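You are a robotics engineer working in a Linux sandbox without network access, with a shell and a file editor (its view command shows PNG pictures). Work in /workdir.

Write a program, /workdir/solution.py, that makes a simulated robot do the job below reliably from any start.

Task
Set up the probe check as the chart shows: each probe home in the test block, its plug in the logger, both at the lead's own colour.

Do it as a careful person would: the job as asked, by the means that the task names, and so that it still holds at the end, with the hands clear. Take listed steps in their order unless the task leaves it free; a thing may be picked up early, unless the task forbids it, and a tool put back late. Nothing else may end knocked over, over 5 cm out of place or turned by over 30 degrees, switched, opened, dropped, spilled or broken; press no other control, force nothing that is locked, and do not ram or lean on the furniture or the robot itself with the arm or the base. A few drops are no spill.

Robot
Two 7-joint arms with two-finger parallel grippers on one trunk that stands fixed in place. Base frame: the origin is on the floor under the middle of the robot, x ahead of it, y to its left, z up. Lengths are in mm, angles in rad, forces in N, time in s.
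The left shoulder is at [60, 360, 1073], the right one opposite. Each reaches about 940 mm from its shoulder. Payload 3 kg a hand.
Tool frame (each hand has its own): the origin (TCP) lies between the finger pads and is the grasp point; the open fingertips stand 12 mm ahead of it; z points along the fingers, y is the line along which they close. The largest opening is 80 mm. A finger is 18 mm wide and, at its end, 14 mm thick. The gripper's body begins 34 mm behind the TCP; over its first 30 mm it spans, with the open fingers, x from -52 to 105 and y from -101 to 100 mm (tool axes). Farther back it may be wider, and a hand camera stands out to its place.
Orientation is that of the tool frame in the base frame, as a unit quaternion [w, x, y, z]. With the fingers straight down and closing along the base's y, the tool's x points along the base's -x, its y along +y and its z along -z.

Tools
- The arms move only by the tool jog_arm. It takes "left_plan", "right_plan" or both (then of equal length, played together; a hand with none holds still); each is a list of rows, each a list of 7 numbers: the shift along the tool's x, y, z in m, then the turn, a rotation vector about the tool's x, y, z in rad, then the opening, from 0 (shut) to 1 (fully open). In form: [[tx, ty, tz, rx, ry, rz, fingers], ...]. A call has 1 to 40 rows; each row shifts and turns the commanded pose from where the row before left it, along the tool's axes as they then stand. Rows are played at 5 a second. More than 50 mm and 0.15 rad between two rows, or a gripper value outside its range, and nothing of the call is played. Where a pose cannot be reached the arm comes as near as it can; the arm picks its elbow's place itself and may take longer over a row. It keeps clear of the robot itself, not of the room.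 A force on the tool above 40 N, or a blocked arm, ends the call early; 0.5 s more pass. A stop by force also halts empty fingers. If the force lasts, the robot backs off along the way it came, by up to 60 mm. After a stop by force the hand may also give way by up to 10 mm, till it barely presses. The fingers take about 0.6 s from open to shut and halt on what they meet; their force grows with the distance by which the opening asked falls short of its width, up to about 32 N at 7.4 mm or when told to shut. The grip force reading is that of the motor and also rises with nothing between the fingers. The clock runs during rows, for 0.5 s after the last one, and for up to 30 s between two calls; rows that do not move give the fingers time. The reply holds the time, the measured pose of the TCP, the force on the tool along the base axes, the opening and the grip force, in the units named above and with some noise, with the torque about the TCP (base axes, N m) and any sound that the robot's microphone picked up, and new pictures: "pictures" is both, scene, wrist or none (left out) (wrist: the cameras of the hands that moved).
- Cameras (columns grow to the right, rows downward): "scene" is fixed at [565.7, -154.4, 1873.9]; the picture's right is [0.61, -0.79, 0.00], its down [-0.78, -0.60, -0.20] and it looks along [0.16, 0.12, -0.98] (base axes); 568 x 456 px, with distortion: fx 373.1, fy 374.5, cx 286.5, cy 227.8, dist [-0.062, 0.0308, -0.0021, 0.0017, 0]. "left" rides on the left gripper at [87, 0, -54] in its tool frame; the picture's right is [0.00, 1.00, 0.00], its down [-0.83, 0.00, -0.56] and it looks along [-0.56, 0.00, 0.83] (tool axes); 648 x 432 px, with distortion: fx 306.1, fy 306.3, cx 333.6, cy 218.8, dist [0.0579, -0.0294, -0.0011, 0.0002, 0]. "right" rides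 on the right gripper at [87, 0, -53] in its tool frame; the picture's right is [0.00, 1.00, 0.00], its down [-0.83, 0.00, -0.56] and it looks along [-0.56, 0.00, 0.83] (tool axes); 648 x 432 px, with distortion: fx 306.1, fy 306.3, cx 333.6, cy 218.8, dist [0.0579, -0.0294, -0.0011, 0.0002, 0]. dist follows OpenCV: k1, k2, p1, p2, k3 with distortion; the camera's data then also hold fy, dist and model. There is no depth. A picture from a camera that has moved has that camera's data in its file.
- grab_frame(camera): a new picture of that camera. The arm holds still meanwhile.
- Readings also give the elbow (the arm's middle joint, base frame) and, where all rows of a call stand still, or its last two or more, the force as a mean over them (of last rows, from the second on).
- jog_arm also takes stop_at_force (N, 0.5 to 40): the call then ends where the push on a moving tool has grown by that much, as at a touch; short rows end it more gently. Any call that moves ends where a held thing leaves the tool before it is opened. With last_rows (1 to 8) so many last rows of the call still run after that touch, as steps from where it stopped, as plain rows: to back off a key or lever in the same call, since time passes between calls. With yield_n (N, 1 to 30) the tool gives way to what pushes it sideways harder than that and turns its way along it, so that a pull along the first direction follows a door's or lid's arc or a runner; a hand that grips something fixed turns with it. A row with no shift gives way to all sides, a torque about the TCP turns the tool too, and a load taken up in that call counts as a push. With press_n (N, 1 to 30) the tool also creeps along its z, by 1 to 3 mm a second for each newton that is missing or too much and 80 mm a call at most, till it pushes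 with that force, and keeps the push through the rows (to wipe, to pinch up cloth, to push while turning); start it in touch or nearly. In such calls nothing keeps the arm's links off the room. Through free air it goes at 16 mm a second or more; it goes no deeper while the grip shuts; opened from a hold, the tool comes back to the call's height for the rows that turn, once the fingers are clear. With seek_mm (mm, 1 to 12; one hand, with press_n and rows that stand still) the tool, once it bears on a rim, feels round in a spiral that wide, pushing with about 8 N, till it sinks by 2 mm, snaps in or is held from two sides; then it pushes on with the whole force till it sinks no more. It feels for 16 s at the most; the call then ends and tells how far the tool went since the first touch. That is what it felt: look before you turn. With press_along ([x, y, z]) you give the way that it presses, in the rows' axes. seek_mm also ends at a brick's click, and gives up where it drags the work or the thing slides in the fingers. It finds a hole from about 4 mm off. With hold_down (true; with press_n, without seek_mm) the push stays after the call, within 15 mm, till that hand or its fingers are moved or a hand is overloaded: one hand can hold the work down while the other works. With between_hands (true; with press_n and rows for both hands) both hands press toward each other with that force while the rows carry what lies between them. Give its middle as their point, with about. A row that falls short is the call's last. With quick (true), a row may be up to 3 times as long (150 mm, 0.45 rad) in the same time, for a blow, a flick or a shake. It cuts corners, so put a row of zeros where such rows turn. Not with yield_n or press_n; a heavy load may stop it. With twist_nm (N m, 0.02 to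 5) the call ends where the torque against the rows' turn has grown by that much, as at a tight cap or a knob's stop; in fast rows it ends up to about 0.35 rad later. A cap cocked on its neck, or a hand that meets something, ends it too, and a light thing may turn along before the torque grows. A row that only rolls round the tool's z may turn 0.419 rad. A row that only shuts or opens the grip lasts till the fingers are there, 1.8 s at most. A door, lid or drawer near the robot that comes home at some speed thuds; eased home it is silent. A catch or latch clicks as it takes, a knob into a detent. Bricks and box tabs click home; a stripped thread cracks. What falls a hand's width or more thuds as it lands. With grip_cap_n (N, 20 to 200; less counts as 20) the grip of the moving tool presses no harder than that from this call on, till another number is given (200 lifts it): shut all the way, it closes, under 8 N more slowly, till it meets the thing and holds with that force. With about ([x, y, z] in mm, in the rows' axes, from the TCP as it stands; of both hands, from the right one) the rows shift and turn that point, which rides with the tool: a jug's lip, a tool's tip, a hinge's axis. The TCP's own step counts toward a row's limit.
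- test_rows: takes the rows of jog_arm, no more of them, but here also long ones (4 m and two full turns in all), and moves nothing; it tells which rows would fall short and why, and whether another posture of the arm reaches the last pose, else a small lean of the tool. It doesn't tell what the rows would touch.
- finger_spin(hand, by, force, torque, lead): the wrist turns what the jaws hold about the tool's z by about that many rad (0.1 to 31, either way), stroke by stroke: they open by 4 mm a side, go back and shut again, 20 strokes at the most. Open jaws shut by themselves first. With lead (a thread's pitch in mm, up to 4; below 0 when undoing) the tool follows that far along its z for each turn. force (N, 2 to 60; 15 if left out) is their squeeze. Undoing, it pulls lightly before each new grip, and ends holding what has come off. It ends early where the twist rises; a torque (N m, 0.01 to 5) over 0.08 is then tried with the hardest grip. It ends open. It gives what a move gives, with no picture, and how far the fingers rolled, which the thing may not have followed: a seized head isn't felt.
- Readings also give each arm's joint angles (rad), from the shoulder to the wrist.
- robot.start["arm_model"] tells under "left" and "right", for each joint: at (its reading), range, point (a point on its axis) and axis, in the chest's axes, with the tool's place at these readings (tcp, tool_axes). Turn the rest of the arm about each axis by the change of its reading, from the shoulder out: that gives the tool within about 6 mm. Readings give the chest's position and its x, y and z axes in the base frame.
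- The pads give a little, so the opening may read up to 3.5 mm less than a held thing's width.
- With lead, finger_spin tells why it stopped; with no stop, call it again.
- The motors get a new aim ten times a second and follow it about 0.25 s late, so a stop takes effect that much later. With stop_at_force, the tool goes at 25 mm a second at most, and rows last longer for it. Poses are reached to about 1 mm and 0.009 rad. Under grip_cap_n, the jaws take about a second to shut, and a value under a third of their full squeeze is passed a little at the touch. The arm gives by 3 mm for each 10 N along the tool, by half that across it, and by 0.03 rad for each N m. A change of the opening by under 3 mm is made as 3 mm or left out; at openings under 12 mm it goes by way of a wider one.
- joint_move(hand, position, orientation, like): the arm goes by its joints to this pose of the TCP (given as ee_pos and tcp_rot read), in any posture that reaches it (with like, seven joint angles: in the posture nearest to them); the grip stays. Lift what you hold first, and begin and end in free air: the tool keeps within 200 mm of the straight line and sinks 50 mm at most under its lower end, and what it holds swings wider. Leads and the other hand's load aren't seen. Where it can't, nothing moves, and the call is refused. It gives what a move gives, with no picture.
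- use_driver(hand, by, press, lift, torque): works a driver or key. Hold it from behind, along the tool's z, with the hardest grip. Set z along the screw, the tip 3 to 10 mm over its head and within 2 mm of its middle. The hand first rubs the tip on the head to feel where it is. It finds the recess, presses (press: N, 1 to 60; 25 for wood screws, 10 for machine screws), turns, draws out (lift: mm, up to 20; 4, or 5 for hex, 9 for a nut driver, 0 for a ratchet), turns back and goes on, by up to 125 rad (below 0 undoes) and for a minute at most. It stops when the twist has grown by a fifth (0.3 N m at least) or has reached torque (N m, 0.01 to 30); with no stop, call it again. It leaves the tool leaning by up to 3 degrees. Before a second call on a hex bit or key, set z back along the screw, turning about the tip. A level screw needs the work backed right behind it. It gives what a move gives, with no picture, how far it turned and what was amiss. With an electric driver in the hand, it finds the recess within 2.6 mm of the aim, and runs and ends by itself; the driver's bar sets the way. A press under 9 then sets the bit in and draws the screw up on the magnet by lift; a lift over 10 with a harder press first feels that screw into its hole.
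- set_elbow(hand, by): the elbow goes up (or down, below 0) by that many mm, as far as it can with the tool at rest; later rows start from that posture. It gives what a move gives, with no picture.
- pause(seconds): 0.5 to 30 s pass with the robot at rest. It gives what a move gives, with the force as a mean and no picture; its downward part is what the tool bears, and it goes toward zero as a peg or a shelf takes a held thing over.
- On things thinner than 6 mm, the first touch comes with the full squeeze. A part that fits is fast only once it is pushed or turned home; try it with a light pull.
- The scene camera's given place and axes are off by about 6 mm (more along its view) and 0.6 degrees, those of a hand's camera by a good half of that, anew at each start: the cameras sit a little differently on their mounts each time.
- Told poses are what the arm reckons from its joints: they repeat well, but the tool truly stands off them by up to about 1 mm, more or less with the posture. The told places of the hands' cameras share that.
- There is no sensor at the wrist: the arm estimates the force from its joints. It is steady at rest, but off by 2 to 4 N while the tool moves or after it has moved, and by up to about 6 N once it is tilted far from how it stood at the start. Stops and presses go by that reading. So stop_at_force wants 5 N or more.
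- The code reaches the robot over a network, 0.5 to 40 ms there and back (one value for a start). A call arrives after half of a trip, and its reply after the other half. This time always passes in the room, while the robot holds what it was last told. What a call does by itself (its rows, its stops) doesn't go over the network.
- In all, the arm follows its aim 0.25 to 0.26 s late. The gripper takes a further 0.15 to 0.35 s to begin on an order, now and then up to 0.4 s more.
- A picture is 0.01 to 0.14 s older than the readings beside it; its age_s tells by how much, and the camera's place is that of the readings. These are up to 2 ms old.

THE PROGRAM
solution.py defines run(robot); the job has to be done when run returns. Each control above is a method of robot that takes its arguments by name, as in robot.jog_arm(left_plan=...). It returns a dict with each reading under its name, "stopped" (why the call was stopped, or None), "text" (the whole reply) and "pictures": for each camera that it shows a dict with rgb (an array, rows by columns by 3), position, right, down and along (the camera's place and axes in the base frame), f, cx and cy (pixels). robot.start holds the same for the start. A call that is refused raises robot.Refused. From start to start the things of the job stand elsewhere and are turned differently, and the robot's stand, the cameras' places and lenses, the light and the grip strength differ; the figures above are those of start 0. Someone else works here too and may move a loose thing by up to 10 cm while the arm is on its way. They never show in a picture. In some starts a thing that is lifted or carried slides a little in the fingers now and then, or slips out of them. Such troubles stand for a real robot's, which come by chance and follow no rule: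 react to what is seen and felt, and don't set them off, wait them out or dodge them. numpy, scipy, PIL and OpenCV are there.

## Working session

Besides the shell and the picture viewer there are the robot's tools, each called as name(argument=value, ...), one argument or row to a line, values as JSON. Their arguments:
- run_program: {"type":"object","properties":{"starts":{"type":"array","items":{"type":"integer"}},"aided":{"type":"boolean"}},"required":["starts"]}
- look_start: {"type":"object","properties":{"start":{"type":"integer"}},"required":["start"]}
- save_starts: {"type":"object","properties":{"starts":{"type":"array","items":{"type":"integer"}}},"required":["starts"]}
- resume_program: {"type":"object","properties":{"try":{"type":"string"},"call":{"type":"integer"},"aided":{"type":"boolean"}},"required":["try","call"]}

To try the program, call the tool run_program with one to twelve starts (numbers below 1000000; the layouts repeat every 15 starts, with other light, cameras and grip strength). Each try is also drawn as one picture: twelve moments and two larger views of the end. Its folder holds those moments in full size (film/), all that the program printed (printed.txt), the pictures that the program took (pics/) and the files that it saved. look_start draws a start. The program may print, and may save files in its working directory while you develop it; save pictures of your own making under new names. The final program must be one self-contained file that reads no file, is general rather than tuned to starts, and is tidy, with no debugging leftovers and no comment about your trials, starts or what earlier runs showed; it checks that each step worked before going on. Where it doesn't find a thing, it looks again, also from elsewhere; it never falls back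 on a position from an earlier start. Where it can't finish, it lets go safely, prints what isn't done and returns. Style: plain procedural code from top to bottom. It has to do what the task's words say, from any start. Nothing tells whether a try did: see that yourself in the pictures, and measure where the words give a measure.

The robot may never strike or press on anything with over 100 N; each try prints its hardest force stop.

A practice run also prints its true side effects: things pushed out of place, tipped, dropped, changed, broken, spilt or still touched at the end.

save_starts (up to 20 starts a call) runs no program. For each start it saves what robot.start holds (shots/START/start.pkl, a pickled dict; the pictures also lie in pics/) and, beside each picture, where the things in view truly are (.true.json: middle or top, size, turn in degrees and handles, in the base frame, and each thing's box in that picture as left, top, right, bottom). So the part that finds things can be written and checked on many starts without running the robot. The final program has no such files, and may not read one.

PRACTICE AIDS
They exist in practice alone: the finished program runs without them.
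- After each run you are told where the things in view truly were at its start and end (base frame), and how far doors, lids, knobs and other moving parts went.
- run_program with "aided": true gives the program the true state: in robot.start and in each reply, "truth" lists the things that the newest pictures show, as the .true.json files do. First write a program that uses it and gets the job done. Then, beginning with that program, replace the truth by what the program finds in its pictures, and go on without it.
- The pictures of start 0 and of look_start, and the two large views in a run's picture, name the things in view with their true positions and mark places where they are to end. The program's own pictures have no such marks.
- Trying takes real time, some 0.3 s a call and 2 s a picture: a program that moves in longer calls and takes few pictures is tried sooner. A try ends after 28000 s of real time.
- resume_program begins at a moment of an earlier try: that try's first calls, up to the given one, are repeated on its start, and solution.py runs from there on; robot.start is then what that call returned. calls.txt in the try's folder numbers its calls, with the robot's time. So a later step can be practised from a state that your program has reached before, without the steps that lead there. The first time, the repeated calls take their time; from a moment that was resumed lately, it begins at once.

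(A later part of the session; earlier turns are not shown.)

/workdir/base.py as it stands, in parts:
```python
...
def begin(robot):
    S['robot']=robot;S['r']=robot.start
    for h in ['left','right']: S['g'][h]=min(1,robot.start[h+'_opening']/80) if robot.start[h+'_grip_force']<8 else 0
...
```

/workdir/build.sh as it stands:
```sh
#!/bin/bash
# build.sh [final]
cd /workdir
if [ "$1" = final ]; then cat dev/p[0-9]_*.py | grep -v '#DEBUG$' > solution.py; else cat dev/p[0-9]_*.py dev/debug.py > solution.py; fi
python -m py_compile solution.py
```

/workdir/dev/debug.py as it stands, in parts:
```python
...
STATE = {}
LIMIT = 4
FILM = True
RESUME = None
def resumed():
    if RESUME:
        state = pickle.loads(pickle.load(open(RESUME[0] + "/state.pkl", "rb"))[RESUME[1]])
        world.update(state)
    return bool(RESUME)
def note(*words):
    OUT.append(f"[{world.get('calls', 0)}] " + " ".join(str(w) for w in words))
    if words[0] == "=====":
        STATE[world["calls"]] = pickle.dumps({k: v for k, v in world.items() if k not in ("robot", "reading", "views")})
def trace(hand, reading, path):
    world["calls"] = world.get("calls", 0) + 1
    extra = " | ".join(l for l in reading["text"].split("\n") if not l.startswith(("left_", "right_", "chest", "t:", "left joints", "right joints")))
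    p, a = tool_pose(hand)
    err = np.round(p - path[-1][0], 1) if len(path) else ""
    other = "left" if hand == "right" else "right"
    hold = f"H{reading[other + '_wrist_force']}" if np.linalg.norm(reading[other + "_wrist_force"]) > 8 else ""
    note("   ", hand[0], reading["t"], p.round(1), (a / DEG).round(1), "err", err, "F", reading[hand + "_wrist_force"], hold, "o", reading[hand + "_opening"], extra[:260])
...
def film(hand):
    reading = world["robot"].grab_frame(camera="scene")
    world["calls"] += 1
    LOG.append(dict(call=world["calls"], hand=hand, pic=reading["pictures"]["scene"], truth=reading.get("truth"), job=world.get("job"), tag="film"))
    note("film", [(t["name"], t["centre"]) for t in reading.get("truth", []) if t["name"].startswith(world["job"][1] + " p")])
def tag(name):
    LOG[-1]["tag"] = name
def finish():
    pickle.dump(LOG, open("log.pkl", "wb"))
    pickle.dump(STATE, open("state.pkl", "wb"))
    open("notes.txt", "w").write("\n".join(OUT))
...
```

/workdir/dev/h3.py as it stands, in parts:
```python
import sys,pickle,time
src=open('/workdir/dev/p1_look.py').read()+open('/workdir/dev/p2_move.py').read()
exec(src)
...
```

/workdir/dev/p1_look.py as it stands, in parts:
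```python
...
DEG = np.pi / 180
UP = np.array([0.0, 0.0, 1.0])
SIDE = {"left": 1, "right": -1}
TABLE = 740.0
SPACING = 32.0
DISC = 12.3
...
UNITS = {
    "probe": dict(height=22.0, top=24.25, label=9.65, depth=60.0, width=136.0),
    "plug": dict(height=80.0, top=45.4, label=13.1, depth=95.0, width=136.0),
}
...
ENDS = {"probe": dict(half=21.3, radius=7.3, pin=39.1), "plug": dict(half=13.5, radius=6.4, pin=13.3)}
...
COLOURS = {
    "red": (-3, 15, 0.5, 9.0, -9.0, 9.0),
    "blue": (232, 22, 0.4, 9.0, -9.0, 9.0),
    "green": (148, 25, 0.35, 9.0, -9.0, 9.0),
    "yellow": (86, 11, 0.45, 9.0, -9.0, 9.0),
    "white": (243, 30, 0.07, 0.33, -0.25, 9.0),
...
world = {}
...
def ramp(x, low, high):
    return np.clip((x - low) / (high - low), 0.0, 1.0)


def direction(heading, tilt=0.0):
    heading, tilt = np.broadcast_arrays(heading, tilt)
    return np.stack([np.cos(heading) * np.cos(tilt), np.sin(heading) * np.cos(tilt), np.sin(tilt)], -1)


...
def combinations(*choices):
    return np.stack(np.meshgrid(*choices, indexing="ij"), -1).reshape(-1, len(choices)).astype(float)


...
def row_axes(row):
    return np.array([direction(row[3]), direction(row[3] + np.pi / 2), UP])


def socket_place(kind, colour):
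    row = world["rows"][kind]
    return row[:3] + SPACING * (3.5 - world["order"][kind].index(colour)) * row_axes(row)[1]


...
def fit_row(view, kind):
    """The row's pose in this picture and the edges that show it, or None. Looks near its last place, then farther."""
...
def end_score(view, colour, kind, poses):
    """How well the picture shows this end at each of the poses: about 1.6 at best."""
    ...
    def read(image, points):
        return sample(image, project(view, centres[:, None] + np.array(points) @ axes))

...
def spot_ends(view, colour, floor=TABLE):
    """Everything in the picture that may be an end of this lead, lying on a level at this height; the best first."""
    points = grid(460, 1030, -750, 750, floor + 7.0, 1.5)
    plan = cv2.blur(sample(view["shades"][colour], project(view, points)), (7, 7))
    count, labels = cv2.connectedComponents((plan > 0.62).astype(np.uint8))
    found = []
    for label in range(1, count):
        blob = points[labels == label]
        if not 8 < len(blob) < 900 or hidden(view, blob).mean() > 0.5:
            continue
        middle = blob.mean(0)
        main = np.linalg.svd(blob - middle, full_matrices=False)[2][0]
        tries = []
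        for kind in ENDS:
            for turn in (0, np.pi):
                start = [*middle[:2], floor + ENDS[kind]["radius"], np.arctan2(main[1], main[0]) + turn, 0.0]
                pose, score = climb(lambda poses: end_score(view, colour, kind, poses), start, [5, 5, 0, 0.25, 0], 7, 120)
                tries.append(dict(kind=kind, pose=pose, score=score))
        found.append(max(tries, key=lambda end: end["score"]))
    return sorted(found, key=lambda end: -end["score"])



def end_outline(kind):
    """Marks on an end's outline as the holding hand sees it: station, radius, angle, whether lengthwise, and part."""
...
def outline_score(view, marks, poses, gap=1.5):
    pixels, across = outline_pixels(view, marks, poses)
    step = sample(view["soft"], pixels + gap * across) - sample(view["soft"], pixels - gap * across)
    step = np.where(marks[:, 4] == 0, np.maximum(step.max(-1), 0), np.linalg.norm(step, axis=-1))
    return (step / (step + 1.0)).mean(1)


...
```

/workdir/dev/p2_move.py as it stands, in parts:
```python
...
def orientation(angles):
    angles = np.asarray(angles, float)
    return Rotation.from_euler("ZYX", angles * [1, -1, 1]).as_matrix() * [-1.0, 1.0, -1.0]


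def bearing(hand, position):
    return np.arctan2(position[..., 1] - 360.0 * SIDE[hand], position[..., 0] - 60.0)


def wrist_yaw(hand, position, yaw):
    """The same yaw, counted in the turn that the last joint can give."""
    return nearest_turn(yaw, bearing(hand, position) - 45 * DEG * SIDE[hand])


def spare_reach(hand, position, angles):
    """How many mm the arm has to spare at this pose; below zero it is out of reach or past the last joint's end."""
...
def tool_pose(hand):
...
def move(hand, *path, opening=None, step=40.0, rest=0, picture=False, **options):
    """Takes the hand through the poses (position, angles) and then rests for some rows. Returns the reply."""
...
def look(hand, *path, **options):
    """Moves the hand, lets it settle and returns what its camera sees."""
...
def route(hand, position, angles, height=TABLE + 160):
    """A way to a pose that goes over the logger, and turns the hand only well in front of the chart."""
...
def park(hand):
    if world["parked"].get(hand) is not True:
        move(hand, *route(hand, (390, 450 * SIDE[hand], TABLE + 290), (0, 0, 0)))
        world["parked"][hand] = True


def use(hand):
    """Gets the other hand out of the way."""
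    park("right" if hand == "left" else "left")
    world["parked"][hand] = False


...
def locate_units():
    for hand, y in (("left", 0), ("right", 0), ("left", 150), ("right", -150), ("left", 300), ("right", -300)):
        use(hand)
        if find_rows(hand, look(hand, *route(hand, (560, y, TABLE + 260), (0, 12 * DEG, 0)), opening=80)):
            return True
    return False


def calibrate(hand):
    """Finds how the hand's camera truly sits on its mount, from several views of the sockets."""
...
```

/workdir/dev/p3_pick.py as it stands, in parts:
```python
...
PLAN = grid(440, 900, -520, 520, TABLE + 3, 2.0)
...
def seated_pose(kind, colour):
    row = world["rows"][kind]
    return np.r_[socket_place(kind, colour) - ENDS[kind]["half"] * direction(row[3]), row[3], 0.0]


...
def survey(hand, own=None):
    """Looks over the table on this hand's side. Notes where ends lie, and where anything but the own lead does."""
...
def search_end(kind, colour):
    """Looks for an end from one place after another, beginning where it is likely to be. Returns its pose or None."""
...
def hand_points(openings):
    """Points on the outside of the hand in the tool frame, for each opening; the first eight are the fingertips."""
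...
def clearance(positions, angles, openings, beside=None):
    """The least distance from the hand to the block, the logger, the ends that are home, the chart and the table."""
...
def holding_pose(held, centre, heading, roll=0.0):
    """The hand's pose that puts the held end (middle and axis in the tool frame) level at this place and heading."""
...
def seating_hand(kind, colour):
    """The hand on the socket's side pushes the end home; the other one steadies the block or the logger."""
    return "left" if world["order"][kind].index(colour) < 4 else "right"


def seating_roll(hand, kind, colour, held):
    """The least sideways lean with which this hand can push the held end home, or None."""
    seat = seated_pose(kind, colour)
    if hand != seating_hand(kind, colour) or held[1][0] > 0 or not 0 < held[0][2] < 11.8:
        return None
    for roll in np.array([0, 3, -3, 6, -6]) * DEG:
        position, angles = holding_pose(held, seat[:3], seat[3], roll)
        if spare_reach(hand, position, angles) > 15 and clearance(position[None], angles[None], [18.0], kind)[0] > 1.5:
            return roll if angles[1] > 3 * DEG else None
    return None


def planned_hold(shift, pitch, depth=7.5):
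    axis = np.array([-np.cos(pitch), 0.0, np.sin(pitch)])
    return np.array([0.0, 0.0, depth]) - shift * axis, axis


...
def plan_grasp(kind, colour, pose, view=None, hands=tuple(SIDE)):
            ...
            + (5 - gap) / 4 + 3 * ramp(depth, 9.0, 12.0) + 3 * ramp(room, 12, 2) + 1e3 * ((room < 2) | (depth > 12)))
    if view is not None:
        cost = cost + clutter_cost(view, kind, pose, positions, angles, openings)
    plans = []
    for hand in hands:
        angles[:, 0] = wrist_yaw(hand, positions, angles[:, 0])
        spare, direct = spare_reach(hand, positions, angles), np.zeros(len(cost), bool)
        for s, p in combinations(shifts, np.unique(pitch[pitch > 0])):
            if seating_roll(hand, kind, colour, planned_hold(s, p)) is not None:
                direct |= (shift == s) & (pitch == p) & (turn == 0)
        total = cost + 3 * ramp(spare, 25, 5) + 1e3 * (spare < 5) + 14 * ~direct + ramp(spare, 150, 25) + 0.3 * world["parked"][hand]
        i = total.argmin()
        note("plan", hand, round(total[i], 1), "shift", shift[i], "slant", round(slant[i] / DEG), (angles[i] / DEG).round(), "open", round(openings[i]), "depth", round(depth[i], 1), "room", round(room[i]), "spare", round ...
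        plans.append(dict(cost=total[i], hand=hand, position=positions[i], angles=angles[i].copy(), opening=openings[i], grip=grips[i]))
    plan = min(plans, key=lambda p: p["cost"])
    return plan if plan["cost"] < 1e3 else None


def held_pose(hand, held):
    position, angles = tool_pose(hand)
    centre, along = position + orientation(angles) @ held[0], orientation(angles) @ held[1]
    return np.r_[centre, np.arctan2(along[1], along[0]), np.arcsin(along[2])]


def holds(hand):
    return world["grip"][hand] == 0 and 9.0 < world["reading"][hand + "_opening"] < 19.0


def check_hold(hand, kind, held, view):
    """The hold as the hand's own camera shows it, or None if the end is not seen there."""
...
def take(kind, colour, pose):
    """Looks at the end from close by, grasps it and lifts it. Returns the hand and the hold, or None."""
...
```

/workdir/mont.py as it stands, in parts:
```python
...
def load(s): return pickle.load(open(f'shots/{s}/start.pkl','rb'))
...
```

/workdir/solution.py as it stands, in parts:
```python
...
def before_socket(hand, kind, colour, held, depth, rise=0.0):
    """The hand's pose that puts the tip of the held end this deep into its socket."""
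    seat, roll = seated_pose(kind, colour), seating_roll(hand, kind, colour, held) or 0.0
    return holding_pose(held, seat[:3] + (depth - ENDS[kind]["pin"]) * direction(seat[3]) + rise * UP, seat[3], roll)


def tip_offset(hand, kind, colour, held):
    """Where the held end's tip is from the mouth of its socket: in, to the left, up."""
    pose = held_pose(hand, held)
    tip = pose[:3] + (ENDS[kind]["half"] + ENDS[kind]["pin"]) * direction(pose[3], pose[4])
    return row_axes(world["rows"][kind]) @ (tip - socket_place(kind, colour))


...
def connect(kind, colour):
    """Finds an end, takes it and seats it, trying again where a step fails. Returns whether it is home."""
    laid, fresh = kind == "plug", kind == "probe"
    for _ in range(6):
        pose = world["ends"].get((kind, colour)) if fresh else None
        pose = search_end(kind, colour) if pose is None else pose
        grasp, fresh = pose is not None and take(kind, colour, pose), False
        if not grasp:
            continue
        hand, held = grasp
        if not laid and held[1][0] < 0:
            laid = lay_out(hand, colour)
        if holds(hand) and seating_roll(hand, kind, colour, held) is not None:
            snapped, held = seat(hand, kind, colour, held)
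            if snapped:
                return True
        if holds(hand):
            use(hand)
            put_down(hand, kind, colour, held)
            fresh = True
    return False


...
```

View /workdir/pics/a.png

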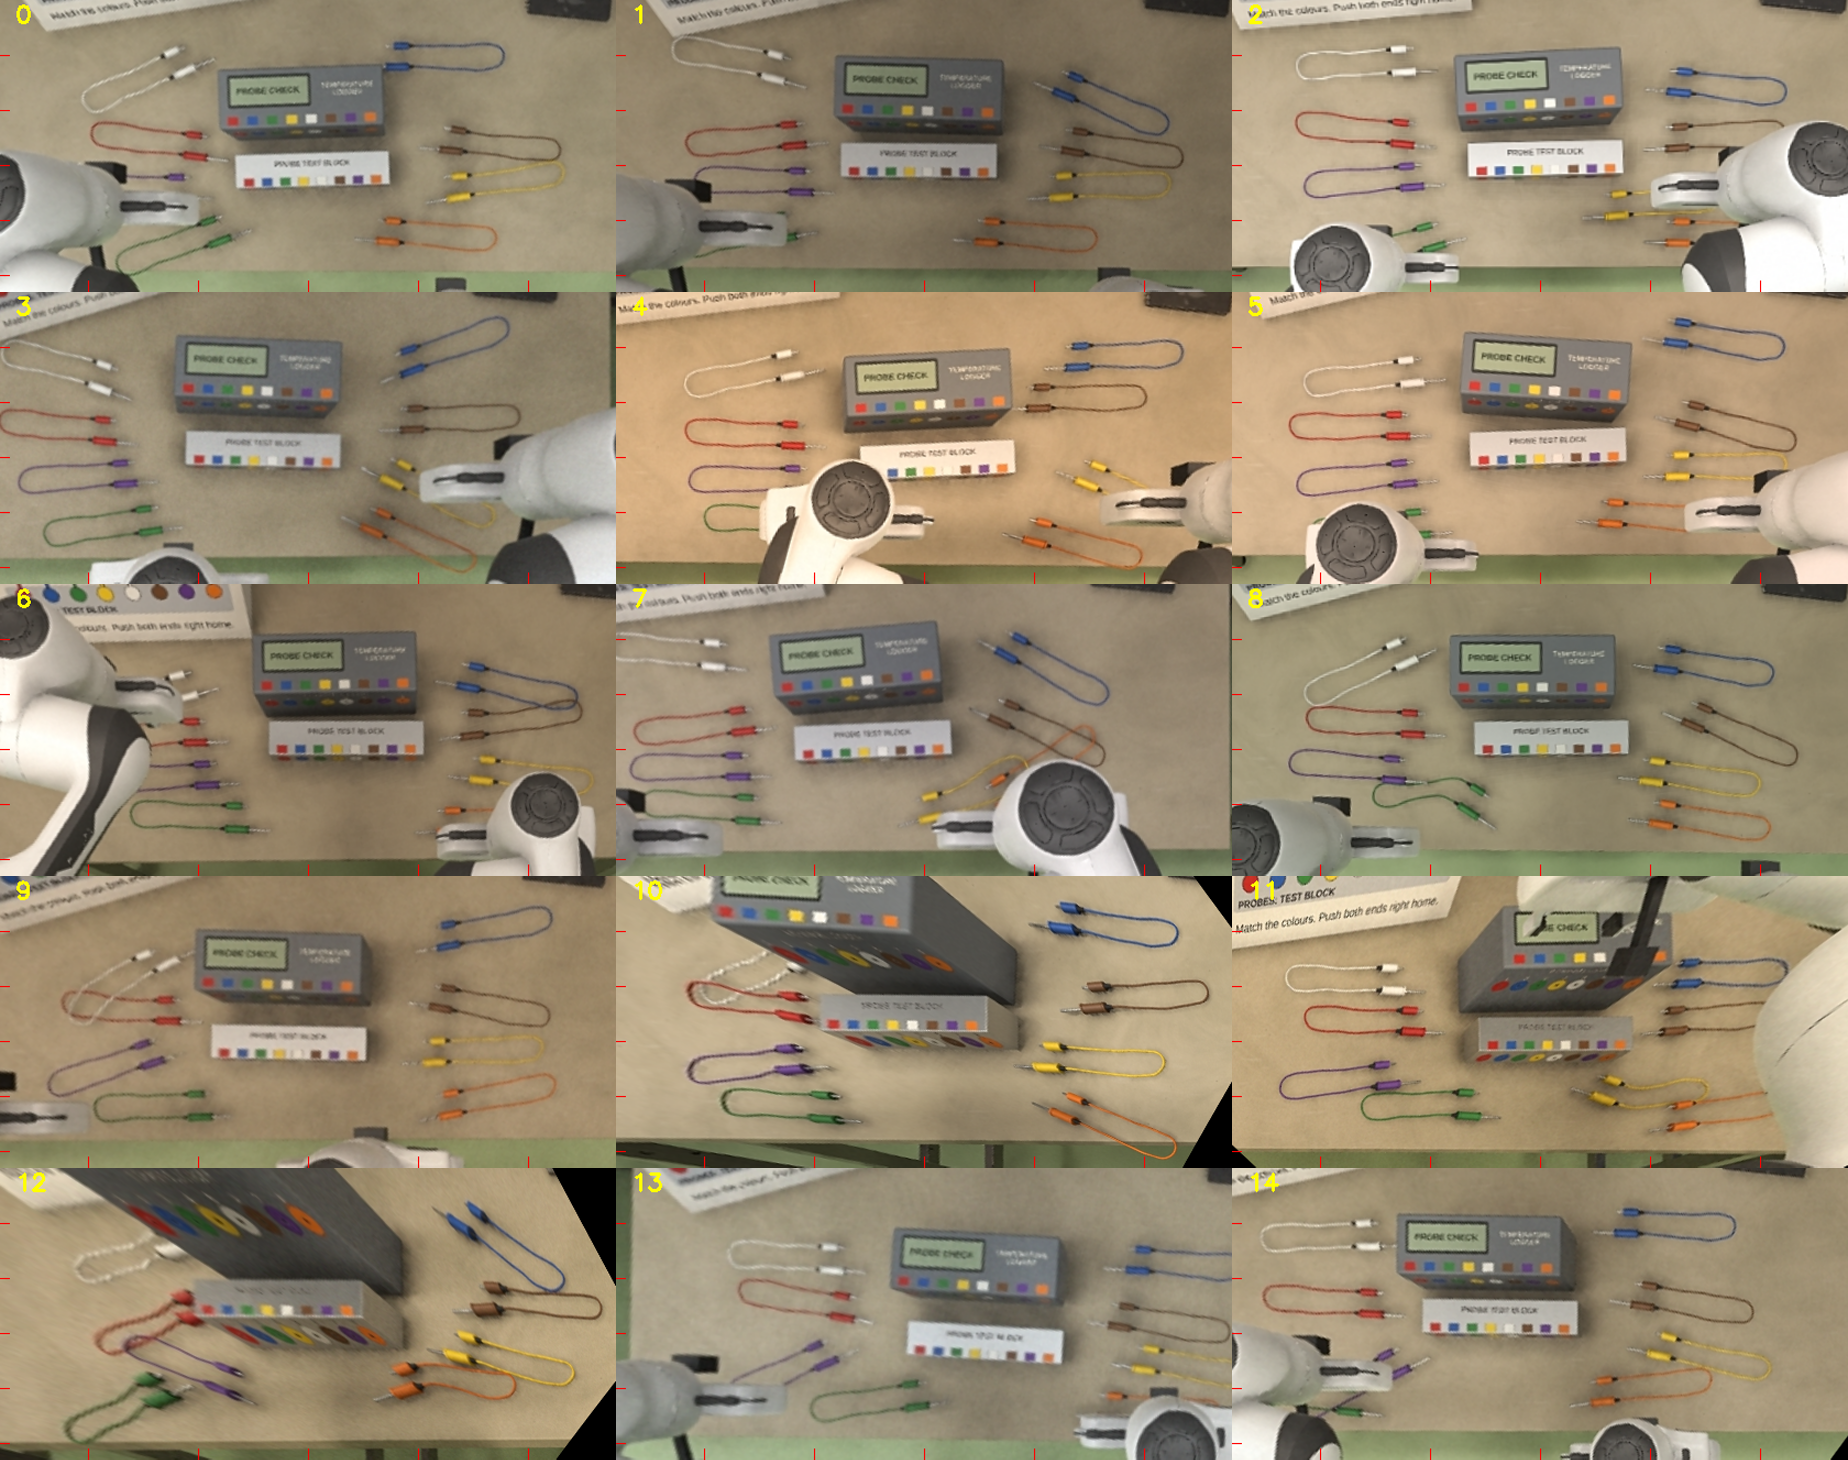

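```bash
cd /workdir && mkdir -p dev/old2 && cp dev/p[0-9]_*.py dev/old2/ && cat > dev/p4_seat.py <<'E'


# ---------------------------------------------------------------- laying a lead out

def hanging(hand, points, height):
    """The pose of the hand from which a lead hangs down over each point."""
    points = np.asarray(points, float)
    yaw = bearing(hand, points)
    positions = points[..., :2] + 40 * direction(yaw)[..., :2]
    return (np.concatenate([positions, np.full_like(yaw, TABLE + height)[..., None]], -1),
            np.stack(np.broadcast_arrays(yaw, 55 * DEG, 0.0), -1))


def free_spot(colour, spare):
    """A clear place for the plug on its socket's side, well out but within the cord's reach and the hand's spare reach."""
    side, row, seat = SIDE[seating_hand("probe", colour)], world["rows"]["probe"], seated_pose("probe", colour)
    taken = world["clutter"].astype(np.float32)
    thick = cv2.morphologyEx(taken, cv2.MORPH_OPEN, np.ones((4, 4), np.uint8))
    x, out, away = PLAN[..., 0] - row[0], side * (PLAN[..., 1] - row[1]), np.linalg.norm(PLAN - seat[:3] + [30, 0, 0], axis=2)
    cost = 30 * cv2.GaussianBlur(taken + 3 * thick, (0, 0), 12) + 3 * ramp(out, 240, 150) + 1.5 * ramp(out, 400, 100)
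    cost += 8 * ramp(away + 0.25 * x, 240, 320) + 2 * ramp(away, 190, 120) + 2 * ramp(x, -80, -130)
    cost += 4 * ramp(x, 0, 80) * ramp(out, 270, 200) + 100 * ((out < 60) | (away > 320) | (x < -125) | (spare < 5))
    spot = PLAN[np.unravel_index(cost.argmin(), cost.shape)]
    note("spot", spot, cost.min().round(1))  #DEBUG
    return np.r_[spot[:2], TABLE + ENDS["plug"]["radius"], 35 * DEG * side, 0.0]


def lay_out(hand, colour):
    """Hoists the lead clear of the others by its probe and lays the plug down on its socket's side."""
    position, angles = tool_pose(hand)
    along = direction(35 * DEG * SIDE[seating_hand("probe", colour)])
    spot = free_spot(colour, spare_reach(hand, *hanging(hand, PLAN + 25 * along, 500)))
    plug = world["ends"].get(("plug", colour), position)
    start, landing = np.array([min(plug[0], 790), plug[1]]), spot[:3] + 25 * along
    over = [hanging(hand, [min(start[0], 660), start[1]], 500)] if hand != seating_hand("probe", colour) else []
    legs = [(22, 0, [([*position[:2], TABLE + 130], angles), ([min(position[0], 760), position[1], TABLE + 220], angles),
                     hanging(hand, start, 400), hanging(hand, start, 500)]),
            (20, 3, over + [hanging(hand, landing, 500)]),
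            (14, 0, [hanging(hand, landing, 410), hanging(hand, landing - 90 * along, 330)]),
            (20, 0, [([*(seated_pose("probe", colour)[:2] - [80, 0]), TABLE + 150], (0, 12 * DEG, 0))])]
    for step, rest, path in legs:
        if move(hand, *path, step=step, rest=rest)["stopped"] or not holds(hand):
            return False
        if FILM: film(hand)  #DEBUG
    world["ends"]["plug", colour] = spot
    return True


def lift_off(hand):
    position, angles = tool_pose(hand)
    move(hand, (position - 50 * orientation(angles)[:, 2], angles), step=15)


def put_down(hand, kind, colour, held):
    """Lays the held end where it can be taken well."""
    pose = seated_pose(kind, colour)
    pose = np.r_[pose[:3] - 55 * direction(pose[3]), pose[3], 0.0]
    if kind == "plug":
        pose = free_spot(colour, spare_reach(hand, PLAN + 12 * UP, np.array([0.0, 12 * DEG, 0.0])) - 15)
    turned = np.pi * (held[1][0] > 0)
    for turn in np.array([0, 30, -30, 60, -60, 90, -90]) * DEG:
        angles = np.array([wrist_yaw(hand, pose[:3], pose[3] + turn + turned), 12 * DEG, 0.0])
        position = np.r_[(pose[:3] - orientation(angles) @ held[0])[:2], TABLE + 15.5]
        if spare_reach(hand, position, angles) > 5:
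            break
    use(hand)
    move(hand, *route(hand, position + 30 * UP, angles, TABLE + 130), step=20)
    move(hand, (position, angles), step=5, rest=1, stop_at_force=8)
    move(hand, opening=23, rest=3)
    lift_off(hand)
    world["ends"][kind, colour] = np.r_[pose[:2], TABLE + ENDS[kind]["radius"], pose[3] + turn, 0.0]


# ---------------------------------------------------------------- pushing an end home

def steady(hand, kind, colour):
    """Presses down on the block or the logger with shut fingers, leaning away from the hand at the socket."""
    side, row = SIDE[hand], world["rows"][kind]
    axes = row_axes(row)
    along = min(side * (socket_place(kind, colour) - row[:3]) @ axes[1] + 182, 128)
    for pitch, back in ((0, 26), (0, 18), (12, 18), (24, 18)):
        angles = np.array([row[3], pitch * DEG, -side * np.interp(along, [70, 128], [33, 43]) * DEG])
        tips = hand_points([0.0])[0, :8] @ orientation(angles).T
        position = row[:3] + [back, side * along, UNITS[kind]["top"]] @ axes - tips[tips[:, 2] < tips[:, 2].min() + 1].mean(0)
        if clearance((position + 10 * UP)[None], angles[None], [0.0])[0] > 7:
            break
    note("steady", position, pitch, back, spare_reach(hand, position, angles))  #DEBUG
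    world["parked"][hand], away = False, -orientation(angles)[:, 2]
    move(hand, *route(hand, position + 80 * away, angles), (position + 10 * UP + 6 * side * axes[1], angles), opening=0, rest=1)
    move(hand, (position + 4 * UP, angles), (position - 6 * UP, angles), step=4, stop_at_force=7)
    reading = move(hand, rest=6, press_n=28, press_along=(-UP @ orientation(angles)).tolist(), hold_down=True)
    return reading[hand + "_wrist_force"][2] > 12 and abs(tool_pose(hand)[0][2] - position[2]) < 5


def stand_back(hand):
    position, angles = tool_pose(hand)
    move(hand, (position + 20 * UP, angles), (position + 20 * UP - 90 * orientation(angles)[:, 2], angles), step=20)


def before_socket(hand, kind, colour, held, depth, rise=0.0):
    """The hand's pose that puts the tip of the held end this deep into its socket."""
    seat, roll = seated_pose(kind, colour), seating_roll(hand, kind, colour, held) or 0.0
    return holding_pose(held, seat[:3] + (depth - ENDS[kind]["pin"]) * direction(seat[3]) + rise * UP, seat[3], roll)


def tip_offset(hand, kind, colour, held):
    """Where the held end's tip is from the mouth of its socket: in, to the left, up."""
    pose = held_pose(hand, held)
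    tip = pose[:3] + (ENDS[kind]["half"] + ENDS[kind]["pin"]) * direction(pose[3], pose[4])
    return row_axes(world["rows"][kind]) @ (tip - socket_place(kind, colour))


def shifted(hand, kind, shift):
    """The hand's present pose, shifted along the axes of the row of sockets."""
    position, angles = tool_pose(hand)
    return position + np.asarray(shift) @ row_axes(world["rows"][kind]), angles


def felt(hand, kind):
    return row_axes(world["rows"][kind]) @ world["reading"][hand + "_wrist_force"]


def see_row(hand, kind, *path, **options):
    """Moves the hand and sees anew where the sockets are. Returns the view."""
    view = look(hand, *path, **options)
    fit = fit_row(view, kind)
    note("row", fit and (fit[0] - world["rows"][kind], len(fit[1][0])))  #DEBUG
    if fit:
        world["rows"][kind] = fit[0]
    return view


def sight(hand, kind, held, *path, **options):
    """Moves the held end and sees anew where the sockets are and how it is held. Returns the hold."""
    return check_hold(hand, kind, held, see_row(hand, kind, *path, **options)) or held


def enter(hand, kind, colour, held):
    """Lines the held end up and puts its tip into the socket. Returns whether it is in, and the hold."""
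    path = [before_socket(hand, kind, colour, held, -24, 25), before_socket(hand, kind, colour, held, -24)]
    for aim in ((0, 0), (0, 0.9), (0, -0.9), (0.9, 0), (-0.9, 0)):
        for depth in (-15, -12, -12):
            held = sight(hand, kind, held, *path, before_socket(hand, kind, colour, held, depth), step=10)
            tag("near")  #DEBUG
            path, askew = [], held_pose(hand, held)[3:] - [world["rows"][kind][3], 0.0]
            note("offset", tip_offset(hand, kind, colour, held), askew / DEG)  #DEBUG
            if not holds(hand) or seating_roll(hand, kind, colour, held) is None:
                return False, held
            if np.abs(askew).max() < 1.2 * DEG:
                break
        held = sight(hand, kind, held, shifted(hand, kind, [-8, *aim] - tip_offset(hand, kind, colour, held)), step=4)
        tag("near")  #DEBUG
        for depth in (-5, -2):
            note("offset", tip_offset(hand, kind, colour, held))  #DEBUG
            move(hand, shifted(hand, kind, [depth, *aim] - tip_offset(hand, kind, colour, held)), rest=1)
        offset = tip_offset(hand, kind, colour, held)
        note("offset", offset)  #DEBUG
        held = sight(hand, kind, held, shifted(hand, kind, ([6, *aim] - offset) * [1, 0.5, 0.5]), step=3, stop_at_force=18)
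        tag("entered")  #DEBUG
        depth = tip_offset(hand, kind, colour, held)[0]
        note("entered", tip_offset(hand, kind, colour, held))  #DEBUG
        if holds(hand) and depth > 2.5:
            return True, held
        move(hand, shifted(hand, kind, [-18 - depth, 0, 0]), step=5)
    return False, held


def push(hand, kind, colour, held, deepest):
    """Pushes the end on into its socket, giving way sideways, until it snaps or is this deep. Returns whether it snapped."""
    free = ENDS[kind]["pin"] - 7.0
    for _ in range(10):
        offset, force = tip_offset(hand, kind, colour, held), felt(hand, kind)
        if offset[0] > deepest - 1.0 or force[0] < -28 or not holds(hand):
            break
        step = np.clip(free - offset[0], 3.0, 15.0) if offset[0] > 0 else 3.0
        shift = [step, *np.clip(0.15 * force[1:] - 0.5 * offset[1:], -1.2, 1.2)]
        if "snap" in move(hand, shifted(hand, kind, shift), step=4, rest=1, stop_at_force=24)["text"]:
            note("pushed", tip_offset(hand, kind, colour, held))  #DEBUG
            return True
    note("not snapped", tip_offset(hand, kind, colour, held))  #DEBUG
    return False


def standing_out(view, kind, colour):
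    """How far the end stands out from its home in the socket, or None if it is not seen there."""
    seat = seated_pose(kind, colour)
    outs = np.arange(-3.0, ENDS[kind]["pin"], 0.5)
    trials = combinations(outs, [-1, 0, 1], [-1.5, 0]) * [-1, 1, 1]
    poses = np.c_[seat[:3] + trials @ row_axes(world["rows"][kind]), np.broadcast_to(seat[3:], (len(trials), 2))]
    marks = end_outline(kind)
    score = end_score(view, colour, kind, poses)
    note("stands out", -trials[score.argmax()], score.max().round(2), "outline", -trials[outline_score(view, marks[marks[:, 4] < 2], poses).argmax()])  #DEBUG
    return -trials[score.argmax(), 0] if score.max() > 0.8 else None


def press_home(kind, colour):
    """Pushes an end that stands part way in its socket home from behind, the fingers astride its cord."""
    hand = seating_hand(kind, colour)

    def behind(gap, rise=0.0):
        row = world["rows"][kind]
        return socket_place(kind, colour) + [-2 * ENDS[kind]["half"] - 10 - gap, 0, 5 + rise] @ row_axes(row), (row[3], 6 * DEG, 0)

    use(hand)
    out = standing_out(see_row(hand, kind, *route(hand, *behind(5, 55)), opening=50), kind, colour)
    tag("part")  #DEBUG
    if out is None:
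        return False
    steady(OTHER[hand], kind, colour)
    move(hand, behind(out + 5, 30), opening=21, rest=2)
    move(hand, behind(out + 5), step=6, rest=1, stop_at_force=9)
    move(hand, behind(out + 4), opening=9.5, rest=4)
    look(hand)  #DEBUG
    tag("astride")  #DEBUG
    snapped = False
    for _ in range(8):
        gap = (behind(0)[0] - tool_pose(hand)[0]) @ direction(world["rows"][kind][3])
        snapped = "snap" in move(hand, shifted(hand, kind, [max(gap - 3, 3), 0, 0]), step=4, rest=1, stop_at_force=24)["text"]
        if snapped or gap < -5 or felt(hand, kind)[0] < -25:
            break
    note("pressed", snapped, gap)  #DEBUG
    move(hand, shifted(hand, kind, [-5, 0, 0]), opening=20, rest=3)
    stand_back(OTHER[hand])
    lift_off(hand)
    return snapped


def seat(hand, kind, colour, held):
    """Brings the held end to its socket and seats it. Returns whether it snapped home, and the last hold."""
    high, pin = before_socket(hand, kind, colour, held, -30, 65), ENDS[kind]["pin"]
    lane = socket_place("probe", colour) + [-90, 40 * SIDE[hand], 0]
    path = route(hand, [*lane[:2], high[0][2] + 15], high[1], high[0][2] + 15) if kind == "plug" else route(hand, *high, TABLE + 110)
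    held = sight(hand, kind, held, *path, high, step=22)
    tag("high")  #DEBUG
    if not holds(hand) or seating_roll(hand, kind, colour, held) is None:
        return False, held
    steadied = hand == seating_hand(kind, colour)
    if steadied and not steady(OTHER[hand], kind, colour):
        stand_back(OTHER[hand])
        held = sight(hand, kind, held)
        steady(OTHER[hand], kind, colour)
    for _ in range(3):
        entered, held = enter(hand, kind, colour, held)
        snapped = entered and push(hand, kind, colour, held, pin + 7 if steadied else pin - 7)
        stays = snapped or entered and kind == "probe" and tip_offset(hand, kind, colour, held)[0] > 25
        if stays or not entered:
            break
        move(hand, shifted(hand, kind, [-15 - tip_offset(hand, kind, colour, held)[0], 0, 0]), step=5)
    if stays:
        move(hand, opening=18.5, rest=3)
    if steadied:
        stand_back(OTHER[hand])
    if stays:
        lift_off(hand)
    if snapped: standing_out(see_row(hand, kind, opening=50), kind, colour); tag("seated")  #DEBUG
    return snapped or stays and (press_home(kind, colour) or press_home(kind, colour)), held


# ---------------------------------------------------------------- the job

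def connect(kind, colour):
    """Finds an end, takes it and seats it, trying again where a step fails. Returns whether it is home."""
    laid, pose = kind == "plug", world["ends"].get((kind, colour))
    for _ in range(6):
        pose = search_end(kind, colour) if pose is None else pose
        if pose is None:
            return False
        grasp, pose = take(kind, colour, pose), None
        if not grasp:
            continue
        hand, held = grasp
        if not laid and held[1][0] < 0:
            laid = lay_out(hand, colour)
        if holds(hand) and seating_roll(hand, kind, colour, held) is not None:
            snapped, held = seat(hand, kind, colour, held)
            if snapped:
                return True
        if holds(hand):
            put_down(hand, kind, colour, held)
            pose = world["ends"][kind, colour]
        else:
            note("LOST", kind, colour)  #DEBUG
            world["ends"][kind, colour] = np.r_[tool_pose(hand)[0], 0.0, 0.0]
    return False


def run(robot):
    world.update(robot=robot, reading=robot.start, grip={hand: 1.0 for hand in SIDE}, parked={hand: False for hand in SIDE},
                 fix={hand: np.zeros(6) for hand in SIDE}, table={}, home=[], ends={}, wall=np.full(750, 1100.0),
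                 clutter=np.ones(PLAN.shape[:2]))
    if not resumed():  #DEBUG
        locate_units()
        for hand in SIDE:
            calibrate(hand)
            survey(hand)
    colours = sorted(COLOURS, key=lambda colour: world["ends"].get(("probe", colour), [1e3])[0])
    colours = world.setdefault("colours", colours)  #DEBUG
    for colour in colours[:LIMIT]:
        if ("probe", colour) not in world["home"]:
            begin("probe", colour)  #DEBUG
            survey(seating_hand("probe", colour), colour)
            if connect("probe", colour):
                world["home"].append(("probe", colour))
    begin("survey", "")  #DEBUG
    for hand in SIDE:
        survey(hand)
    outermost = world["order"]["probe"][::7]
    for colour in sorted(colours[::-1], key=lambda colour: colour in outermost):
        if ("probe", colour) in world["home"] and ("plug", colour) not in world["home"]:
            begin("plug", colour)  #DEBUG
            if connect("plug", colour):
                world["home"].append(("plug", colour))
    hand = "right"  #DEBUG
    use(hand)  #DEBUG
    look(hand, *route(hand, world["rows"]["probe"][:3] + [-30, 0, 200], (0, -10 * DEG, 0)), opening=80)  #DEBUG
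    tag("after")  #DEBUG
    for hand in SIDE:
        park(hand)
    print(len(world["home"]), "home")
E
python - <<'E'
import re
p='/workdir/dev/p1_look.py'; s=open(p).read()
s=s.replace('SIDE = {"left": 1, "right": -1}\n','SIDE = {"left": 1, "right": -1}\nOTHER = {"left": "right", "right": "left"}\n')
s=s.replace('''    return sorted(found, key=lambda end: -end["score"])



def''','''    return sorted(found, key=lambda end: -end["score"])


def''')
open(p,'w').write(s)
p='/workdir/dev/p2_move.py'; s=open(p).read()
s=s.replace('park("right" if hand == "left" else "left")','park(OTHER[hand])')
s=s.replace('if world["parked"].get(hand) is not True:','if not world["parked"][hand]:')
open(p,'w').write(s)
p='/workdir/dev/p3_pick.py'; s=open(p).read()
s=s.replace('''def seating_roll(hand, kind, colour, held):
    """The least sideways lean with which this hand can push the held end home, or None."""
    seat = seated_pose(kind, colour)
    if hand != seating_hand(kind, colour) or held[1][0] > 0 or not 0 < held[0][2] < 11.8:
        return None
    for roll in np.array([0, 3, -3, 6, -6]) * DEG:
        position, angles = holding_pose(held, seat[:3], seat[3], roll)
        if spare_reach(hand, position, angles) > 15 and clearance(position[None], angles[None], [18.0], kind)[0] > 1.5:
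            return roll if angles[1] > 3 * DEG else None
    return None
''','''def seating_roll(hand, kind, colour, held, margin=0.0):
    """The least sideways lean with which this hand can put the held end into its socket, or None."""
    seat = seated_pose(kind, colour)
    if kind == "plug" and hand != seating_hand(kind, colour) or held[1][0] > 0 or not -2 < held[0][2] < 12:
        return None
    for roll in np.array([0, 3, -3, 6, -6]) * DEG:
        position, angles = holding_pose(held, seat[:3], seat[3], roll)
        room = clearance(position[None], angles[None], [18.0], kind)[0]
        if spare_reach(hand, position, angles) > 3 + 3 * margin and room > 0.5 + margin and angles[1] > margin * DEG:
            return roll
    return None
''')
s=s.replace("planned_hold(s, p)) is not None","planned_hold(s, p), 2.5) is not None")
s=s.replace('9.0 < world["reading"][hand + "_opening"] < 19.0','9.0 < world["reading"][hand + "_opening"] < 15.0')
s=s.replace(' + ramp(spare, 150, 25) + 0.3 * world["parked"][hand]',' + ramp(spare, 150, 25) + (hand != seating_hand(kind, colour))')
open(p,'w').write(s)
p='/workdir/dev/debug.py'; s=open(p).read()
s=s.replace('LIMIT = 4\nFILM = True','LIMIT = 8\nFILM = False')
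s=s.replace('def trace(','''def begin(kind, colour):
    world["job"] = (kind, colour)
    note("=====", kind, colour, world["reading"]["t"])
JOINTS = []
def trace(''')
s=s.replace('''    p, a = tool_pose(hand)
''','''    p, a = tool_pose(hand)
    JOINTS.append((world["calls"], reading["left_joint angles"], reading["right_joint angles"], reading["left_opening"], reading["right_opening"]))
''')
s=s.replace('''    pickle.dump(STATE,''','''    pickle.dump(JOINTS, open("joints.pkl", "wb"))
    pickle.dump(STATE,''')
open(p,'w').write(s)
E
./build.sh; grep -ho "lifted.*\| o 1[0-9]\.[0-9]" runs/0{09,10,11,12}*/notes.txt | sort | uniq -c | sort -k3 -n | tr '\n' ';'; python - <<'E'
import sys,pickle,numpy as np
sys.path.insert(0,'/workdir')
import solution as S
st=pickle.load(open('/workdir/runs/012_start8/state.pkl','rb'))
S.world.update(pickle.loads(st[21]));S.world['home']=[]
for kind in S.ENDS:
  for hand,c in (('left','red'),('left','yellow'),('left','purple')):
    print(kind,hand,c,[[ (None if (r:=S.seating_roll(hand,kind,c,S.planned_hold(s,p*S.DEG),2.5)) is None else int(r/S.DEG)) for p in (6,12,18,24)] for s in ((1,-3,5,-7) if kind=='probe' else (-2.5,-5,2))])
for h in S.SIDE: print(h,S.free_spot('green',S.spare_reach(h,*S.hanging(h,S.PLAN,500))), S.hanging(h,[700,200],500))
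print(S.OUT)
E
```

```text
    197  o 11.8;     28  o 12.0;     31  o 12.2;    357  o 12.5;     22  o 12.8;      2  o 13.1;      4  o 16.6;      6  o 16.8;     19  o 17.0;      2  o 17.2;      1  o 17.5;     10  o 17.6;      6  o 17.8;      4  o 18.0;      1  o 18.2;     13  o 18.5;     17  o 18.6;probe left red [[0, 0, 0, 0], [0, 0, 0, 0], [0, 0, 0, 0], [0, 0, 0, 0]]
probe left yellow [[0, 0, 0, 0], [0, 0, 0, 0], [0, 0, 0, 0], [0, 0, 0, 0]]
probe left purple [[0, 0, 0, 0], [0, 0, 0, 0], [0, 0, 0, 0], [0, 0, 0, 0]]
plug left red [[None, 0, 0, 0], [0, 0, 0, 0], [None, None, None, None]]
plug left yellow [[None, 0, 0, 0], [0, 0, 0, 0], [None, None, None, None]]
plug left purple [[None, None, None, None], [None, None, None, None], [None, None, None, None]]grep: runs/009*/notes.txt: No such file or directory
grep: runs/010*/notes.txt: No such file or directory
Traceback (most recent call last):
  File "<stdin>", line 9, in <module>
  File "/workdir/solution.py", line 432, in spare_reach
    fingers = orientation(angles)[..., 2]
              ~~~~~~~~~~~^^^^^^^^
  File "/workdir/solution.py", line 418, in orientation
    return Rotation.from_euler("ZYX", angles * [1, -1, 1]).as_matrix() * [-1.0, 1.0, -1.0]
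           ~~~~~~~~~~~~~~~~~~~^^^^^^^^^^^^^^^^^^^^^^^^^^^^
  File "scipy/spatial/transform/_rotation.pyx", line 1428, in scipy.spatial.transform._rotation.Rotation.from_euler
  File "scipy/spatial/transform/_rotation.pyx", line 541, in scipy.spatial.transform._rotation._format_angles
ValueError: Expected `angles` to be at most 2-dimensional with width equal to number of axes specified, got (230, 520, 3) for shape
```

```bash
cd /workdir && python - <<'E'
p='/workdir/dev/p2_move.py'; s=open(p).read()
s=s.replace('''    return Rotation.from_euler("ZYX", angles * [1, -1, 1]).as_matrix() * [-1.0, 1.0, -1.0]''','''    turns = Rotation.from_euler("ZYX", angles.reshape(-1, 3) * [1, -1, 1])
    return turns.as_matrix().reshape(angles.shape + (3,)) * [-1.0, 1.0, -1.0]''')
open(p,'w').write(s)
p='/workdir/dev/debug.py'; s=open(p).read()
s=s.replace('LIMIT = 8','LIMIT = 3\nCAP = 600')
s=s.replace('''    p, a = tool_pose(hand)
''','''    p, a = tool_pose(hand)
    if reading["t"] > CAP:
        raise SystemExit("cap")
''')
open(p,'w').write(s)
E
./build.sh; python - <<'E'
import sys,pickle,numpy as np,time
sys.path.insert(0,'/workdir')
import solution as S
st=pickle.load(open('/workdir/runs/012_start8/state.pkl','rb'))
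S.world.update(pickle.loads(st[21]));S.world['home']=[]
for h in S.SIDE:
    t=time.time();print(h,S.free_spot('green',S.spare_reach(h,*S.hanging(h,S.PLAN,500))), S.hanging(h,[700,200],500),time.time()-t)
print(S.OUT)
E
python -m pyflakes solution.py 2>/dev/null | head
```

```text
left [574.   224.   746.4    0.61   0.  ] (array([ 738.81,  190.3 , 1240.  ]), array([-0.24,  0.96,  0.  ])) 0.35871362686157227
right [574.   224.   746.4    0.61   0.  ] (array([ 730.1 ,  226.34, 1240.  ]), array([0.72, 0.96, 0.  ])) 0.2526886463165283
['[21] spot [574. 224. 743.] 4.4', '[21] spot [574. 224. 743.] 4.4']
```

run_program(
  starts=[23,16,27,21],
  aided=true,
)

```text
start 23: the program ran to its end; ended at 484 s after 197 calls; force stops 2, the hardest at 40 N; side effects: none; picture: runs/013_start23/film.png
truly, at the start (base frame, mm): red lead middle [744.0, 351.0, 743.0]; red probe middle [719.0, 220.0, 747.0], turned -2.0 degrees; red plug middle [758.0, 239.0, 746.0], turned -3.0 degrees; blue lead middle [844.0, -341.0, 743.0]; blue probe middle [843.0, -208.0, 747.0], turned 172.0 degrees; blue plug middle [878.0, -233.0, 746.0], turned -8.0 degrees; green lead middle [616.0, 230.0, 743.0]; green probe middle [573.0, 120.0, 747.0], turned 148.0 degrees; green plug middle [619.0, 115.0, 746.0], turned -32.0 degrees; yellow lead middle [642.0, -316.0, 743.0]; yellow probe middle [640.0, -182.0, 747.0], turned 173.0 degrees; yellow plug middle [675.0, -207.0, 746.0], turned -7.0 degrees; white lead middle [818.0, 362.0, 743.0]; white probe middle [855.0, 234.0, 747.0], turned -155.0 degrees; white plug middle [885.0, 270.0, 746.0], turned 25.0 degrees; brown lead middle [712.0, -388.0, 743.0]
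truly, at the end (base frame, mm): red lead middle [744.0, 351.0, 743.0]; red probe middle [719.0, 220.0, 747.0], turned -2.0 degrees; red plug middle [758.0, 239.0, 746.0], turned -3.0 degrees; blue lead middle [844.0, -341.0, 743.0]; blue probe middle [843.0, -208.0, 747.0], turned 172.0 degrees; blue plug middle [878.0, -233.0, 746.0], turned -8.0 degrees; green lead middle [614.0, 62.0, 770.0]; green probe middle [674.0, 29.0, 762.0], turned -89.0 degrees; green plug middle [759.0, 60.0, 820.0], turned 87.0 degrees; yellow lead middle [641.0, -317.0, 743.0]; yellow probe middle [638.0, -186.0, 748.0], turned 171.0 degrees; yellow plug middle [676.0, -208.0, 747.0], turned 173.0 degrees; white lead middle [818.0, 362.0, 743.0]; white probe middle [855.0, 234.0, 747.0], turned -155.0 degrees; white plug middle [885.0, 270.0, 746.0], turned 25.0 degrees; brown lead middle [712.0, -388.0, 743.0]
6 home

start 16: the program ran to its end; ended at 482 s after 194 calls; force stops 0; side effects: none; picture: runs/013_start16/film.png
truly, at the start (base frame, mm): red lead middle [738.0, 347.0, 743.0]; red probe middle [732.0, 214.0, 747.0], turned 5.0 degrees; red plug middle [768.0, 238.0, 746.0], turned 5.0 degrees; blue lead middle [797.0, -369.0, 743.0]; blue probe middle [830.0, -240.0, 747.0], turned 158.0 degrees; blue plug middle [858.0, -273.0, 746.0], turned -22.0 degrees; green lead middle [562.0, 364.0, 743.0]; green probe middle [567.0, 231.0, 747.0], turned -169.0 degrees; green plug middle [604.0, 259.0, 746.0], turned 11.0 degrees; yellow lead middle [664.0, -366.0, 743.0]; yellow probe middle [640.0, -235.0, 747.0], turned -176.0 degrees; yellow plug middle [679.0, -253.0, 746.0], turned 4.0 degrees; white lead middle [895.0, 376.0, 743.0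]; white probe middle [846.0, 252.0, 747.0], turned 165.0 degrees; white plug middle [893.0, 261.0, 746.0], turned -15.0 degrees; brown lead middle [723.0, -389.0, 743.0]
truly, at the end (base frame, mm): red lead middle [738.0, 347.0, 743.0]; red probe middle [732.0, 214.0, 747.0], turned 5.0 degrees; red plug middle [768.0, 238.0, 746.0], turned 5.0 degrees; blue lead middle [797.0, -369.0, 743.0]; blue probe middle [830.0, -240.0, 747.0], turned 158.0 degrees; blue plug middle [858.0, -273.0, 746.0], turned -22.0 degrees; green lead middle [620.0, 90.0, 769.0]; green probe middle [668.0, 49.0, 762.0], turned -92.0 degrees; green plug middle [743.0, 39.0, 820.0], turned 86.0 degrees; yellow lead middle [618.0, -16.0, 812.0]; yellow probe middle [668.0, 17.0, 762.0], turned 88.0 degrees; yellow plug middle [743.0, 7.0, 820.0], turned 88.0 degrees; white lead middle [895.0, 376.0, 743.0]; white probe middle [846.0, 252.0, 747.0], turned 165.0 degrees; white plug middle [893.0, 261.0, 746.0], turned -15.0 degrees; brown lead middle [723.0, -389.0, 743.0]
6 home

start 27: the program ran to its end; ended at 593 s after 259 calls; force stops 5, the hardest at 43 N; side effects: none; picture: runs/013_start27/film.png
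truly, at the start (base frame, mm): red lead middle [706.0, 295.0, 743.0]; red probe middle [729.0, 163.0, 747.0], turned 16.0 degrees; red plug middle [759.0, 195.0, 746.0], turned 18.0 degrees; blue lead middle [829.0, -405.0, 743.0]; blue probe middle [888.0, -286.0, 747.0], turned 147.0 degrees; blue plug middle [908.0, -324.0, 746.0], turned -35.0 degrees; green lead middle [552.0, 360.0, 743.0]; green probe middle [585.0, 231.0, 747.0], turned -157.0 degrees; green plug middle [615.0, 266.0, 746.0], turned 23.0 degrees; yellow lead middle [640.0, -409.0, 743.0]; yellow probe middle [653.0, -276.0, 747.0], turned 166.0 degrees; yellow plug middle [686.0, -305.0, 746.0], turned -14.0 degrees; white lead middle [832.0, 328.0, 743.0]; white probe middle [844.0, 195.0, 747.0], turned -166.0 degrees; white plug middle [880.0, 225.0, 746.0], turned 14.0 degrees; brown lead middle [750.0, -460.0, 743.0]
truly, at the end (base frame, mm): red lead middle [659.0, 253.0, 743.0]; red probe middle [657.0, 98.0, 748.0], turned 7.0 degrees; red plug middle [759.0, 194.0, 747.0], turned 28.0 degrees; blue lead middle [829.0, -405.0, 743.0]; blue probe middle [888.0, -286.0, 747.0], turned 147.0 degrees; blue plug middle [908.0, -324.0, 746.0], turned -35.0 degrees; green lead middle [550.0, 102.0, 745.0]; green probe middle [681.0, -2.0, 761.0], turned -92.0 degrees; green plug middle [606.0, 259.0, 747.0], turned 141.0 degrees; yellow lead middle [640.0, -409.0, 743.0]; yellow probe middle [652.0, -276.0, 748.0], turned -14.0 degrees; yellow plug middle [686.0, -305.0, 746.0], turned -14.0 degrees; white lead middle [832.0, 328.0, 743.0]; white probe middle [844.0, 195.0, 747.0], turned -166.0 degrees; white plug middle [880.0, 225.0, 746.0], turned 14.0 degrees; brown lead middle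 [750.0, -460.0, 743.0]
4 home

start 21: the program crashed; ended at 601 s after 255 calls; force stops 3, the hardest at 40 N; side effects: pc logger is still touched; pc green plug is still touched; picture: runs/013_start21/film.png
truly, at the start (base frame, mm): red lead middle [738.0, 326.0, 743.0]; red probe middle [722.0, 194.0, 747.0], turned 0.0 degrees; red plug middle [760.0, 215.0, 746.0], turned -180.0 degrees; blue lead middle [808.0, -398.0, 743.0]; blue probe middle [818.0, -265.0, 747.0], turned 169.0 degrees; blue plug middle [853.0, -294.0, 746.0], turned 167.0 degrees; green lead middle [593.0, 251.0, 743.0]; green probe middle [564.0, 121.0, 747.0], turned 177.0 degrees; green plug middle [607.0, 139.0, 746.0], turned -3.0 degrees; yellow lead middle [652.0, -420.0, 743.0]; yellow probe middle [650.0, -287.0, 747.0], turned 173.0 degrees; yellow plug middle [686.0, -312.0, 746.0], turned -7.0 degrees; white lead middle [800.0, 344.0, 743.0]; white probe middle [807.0, 209.0, 747.0], turned -166.0 degrees; white plug middle [843.0, 239.0, 746.0], turned 14.0 degrees; brown lead middle [761.0, -403.0, 743.0]
truly, at the end (base frame, mm): red lead middle [738.0, 326.0, 743.0]; red probe middle [722.0, 194.0, 747.0], turned 0.0 degrees; red plug middle [760.0, 215.0, 746.0], turned -180.0 degrees; blue lead middle [808.0, -398.0, 743.0]; blue probe middle [818.0, -265.0, 747.0], turned 169.0 degrees; blue plug middle [853.0, -294.0, 746.0], turned 167.0 degrees; green lead middle [606.0, 18.0, 769.0]; green probe middle [694.0, -19.0, 762.0], turned -84.0 degrees; green plug middle [726.0, 5.0, 822.0], turned 96.0 degrees; yellow lead middle [652.0, -420.0, 743.0]; yellow probe middle [650.0, -287.0, 747.0], turned 173.0 degrees; yellow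 plug middle [686.0, -312.0, 746.0], turned -7.0 degrees; white lead middle [800.0, 344.0, 743.0]; white probe middle [807.0, 209.0, 747.0], turned -166.0 degrees; white plug middle [843.0, 239.0, 746.0], turned 14.0 degrees; brown lead middle [761.0, -403.0, 743.0]
cap
```

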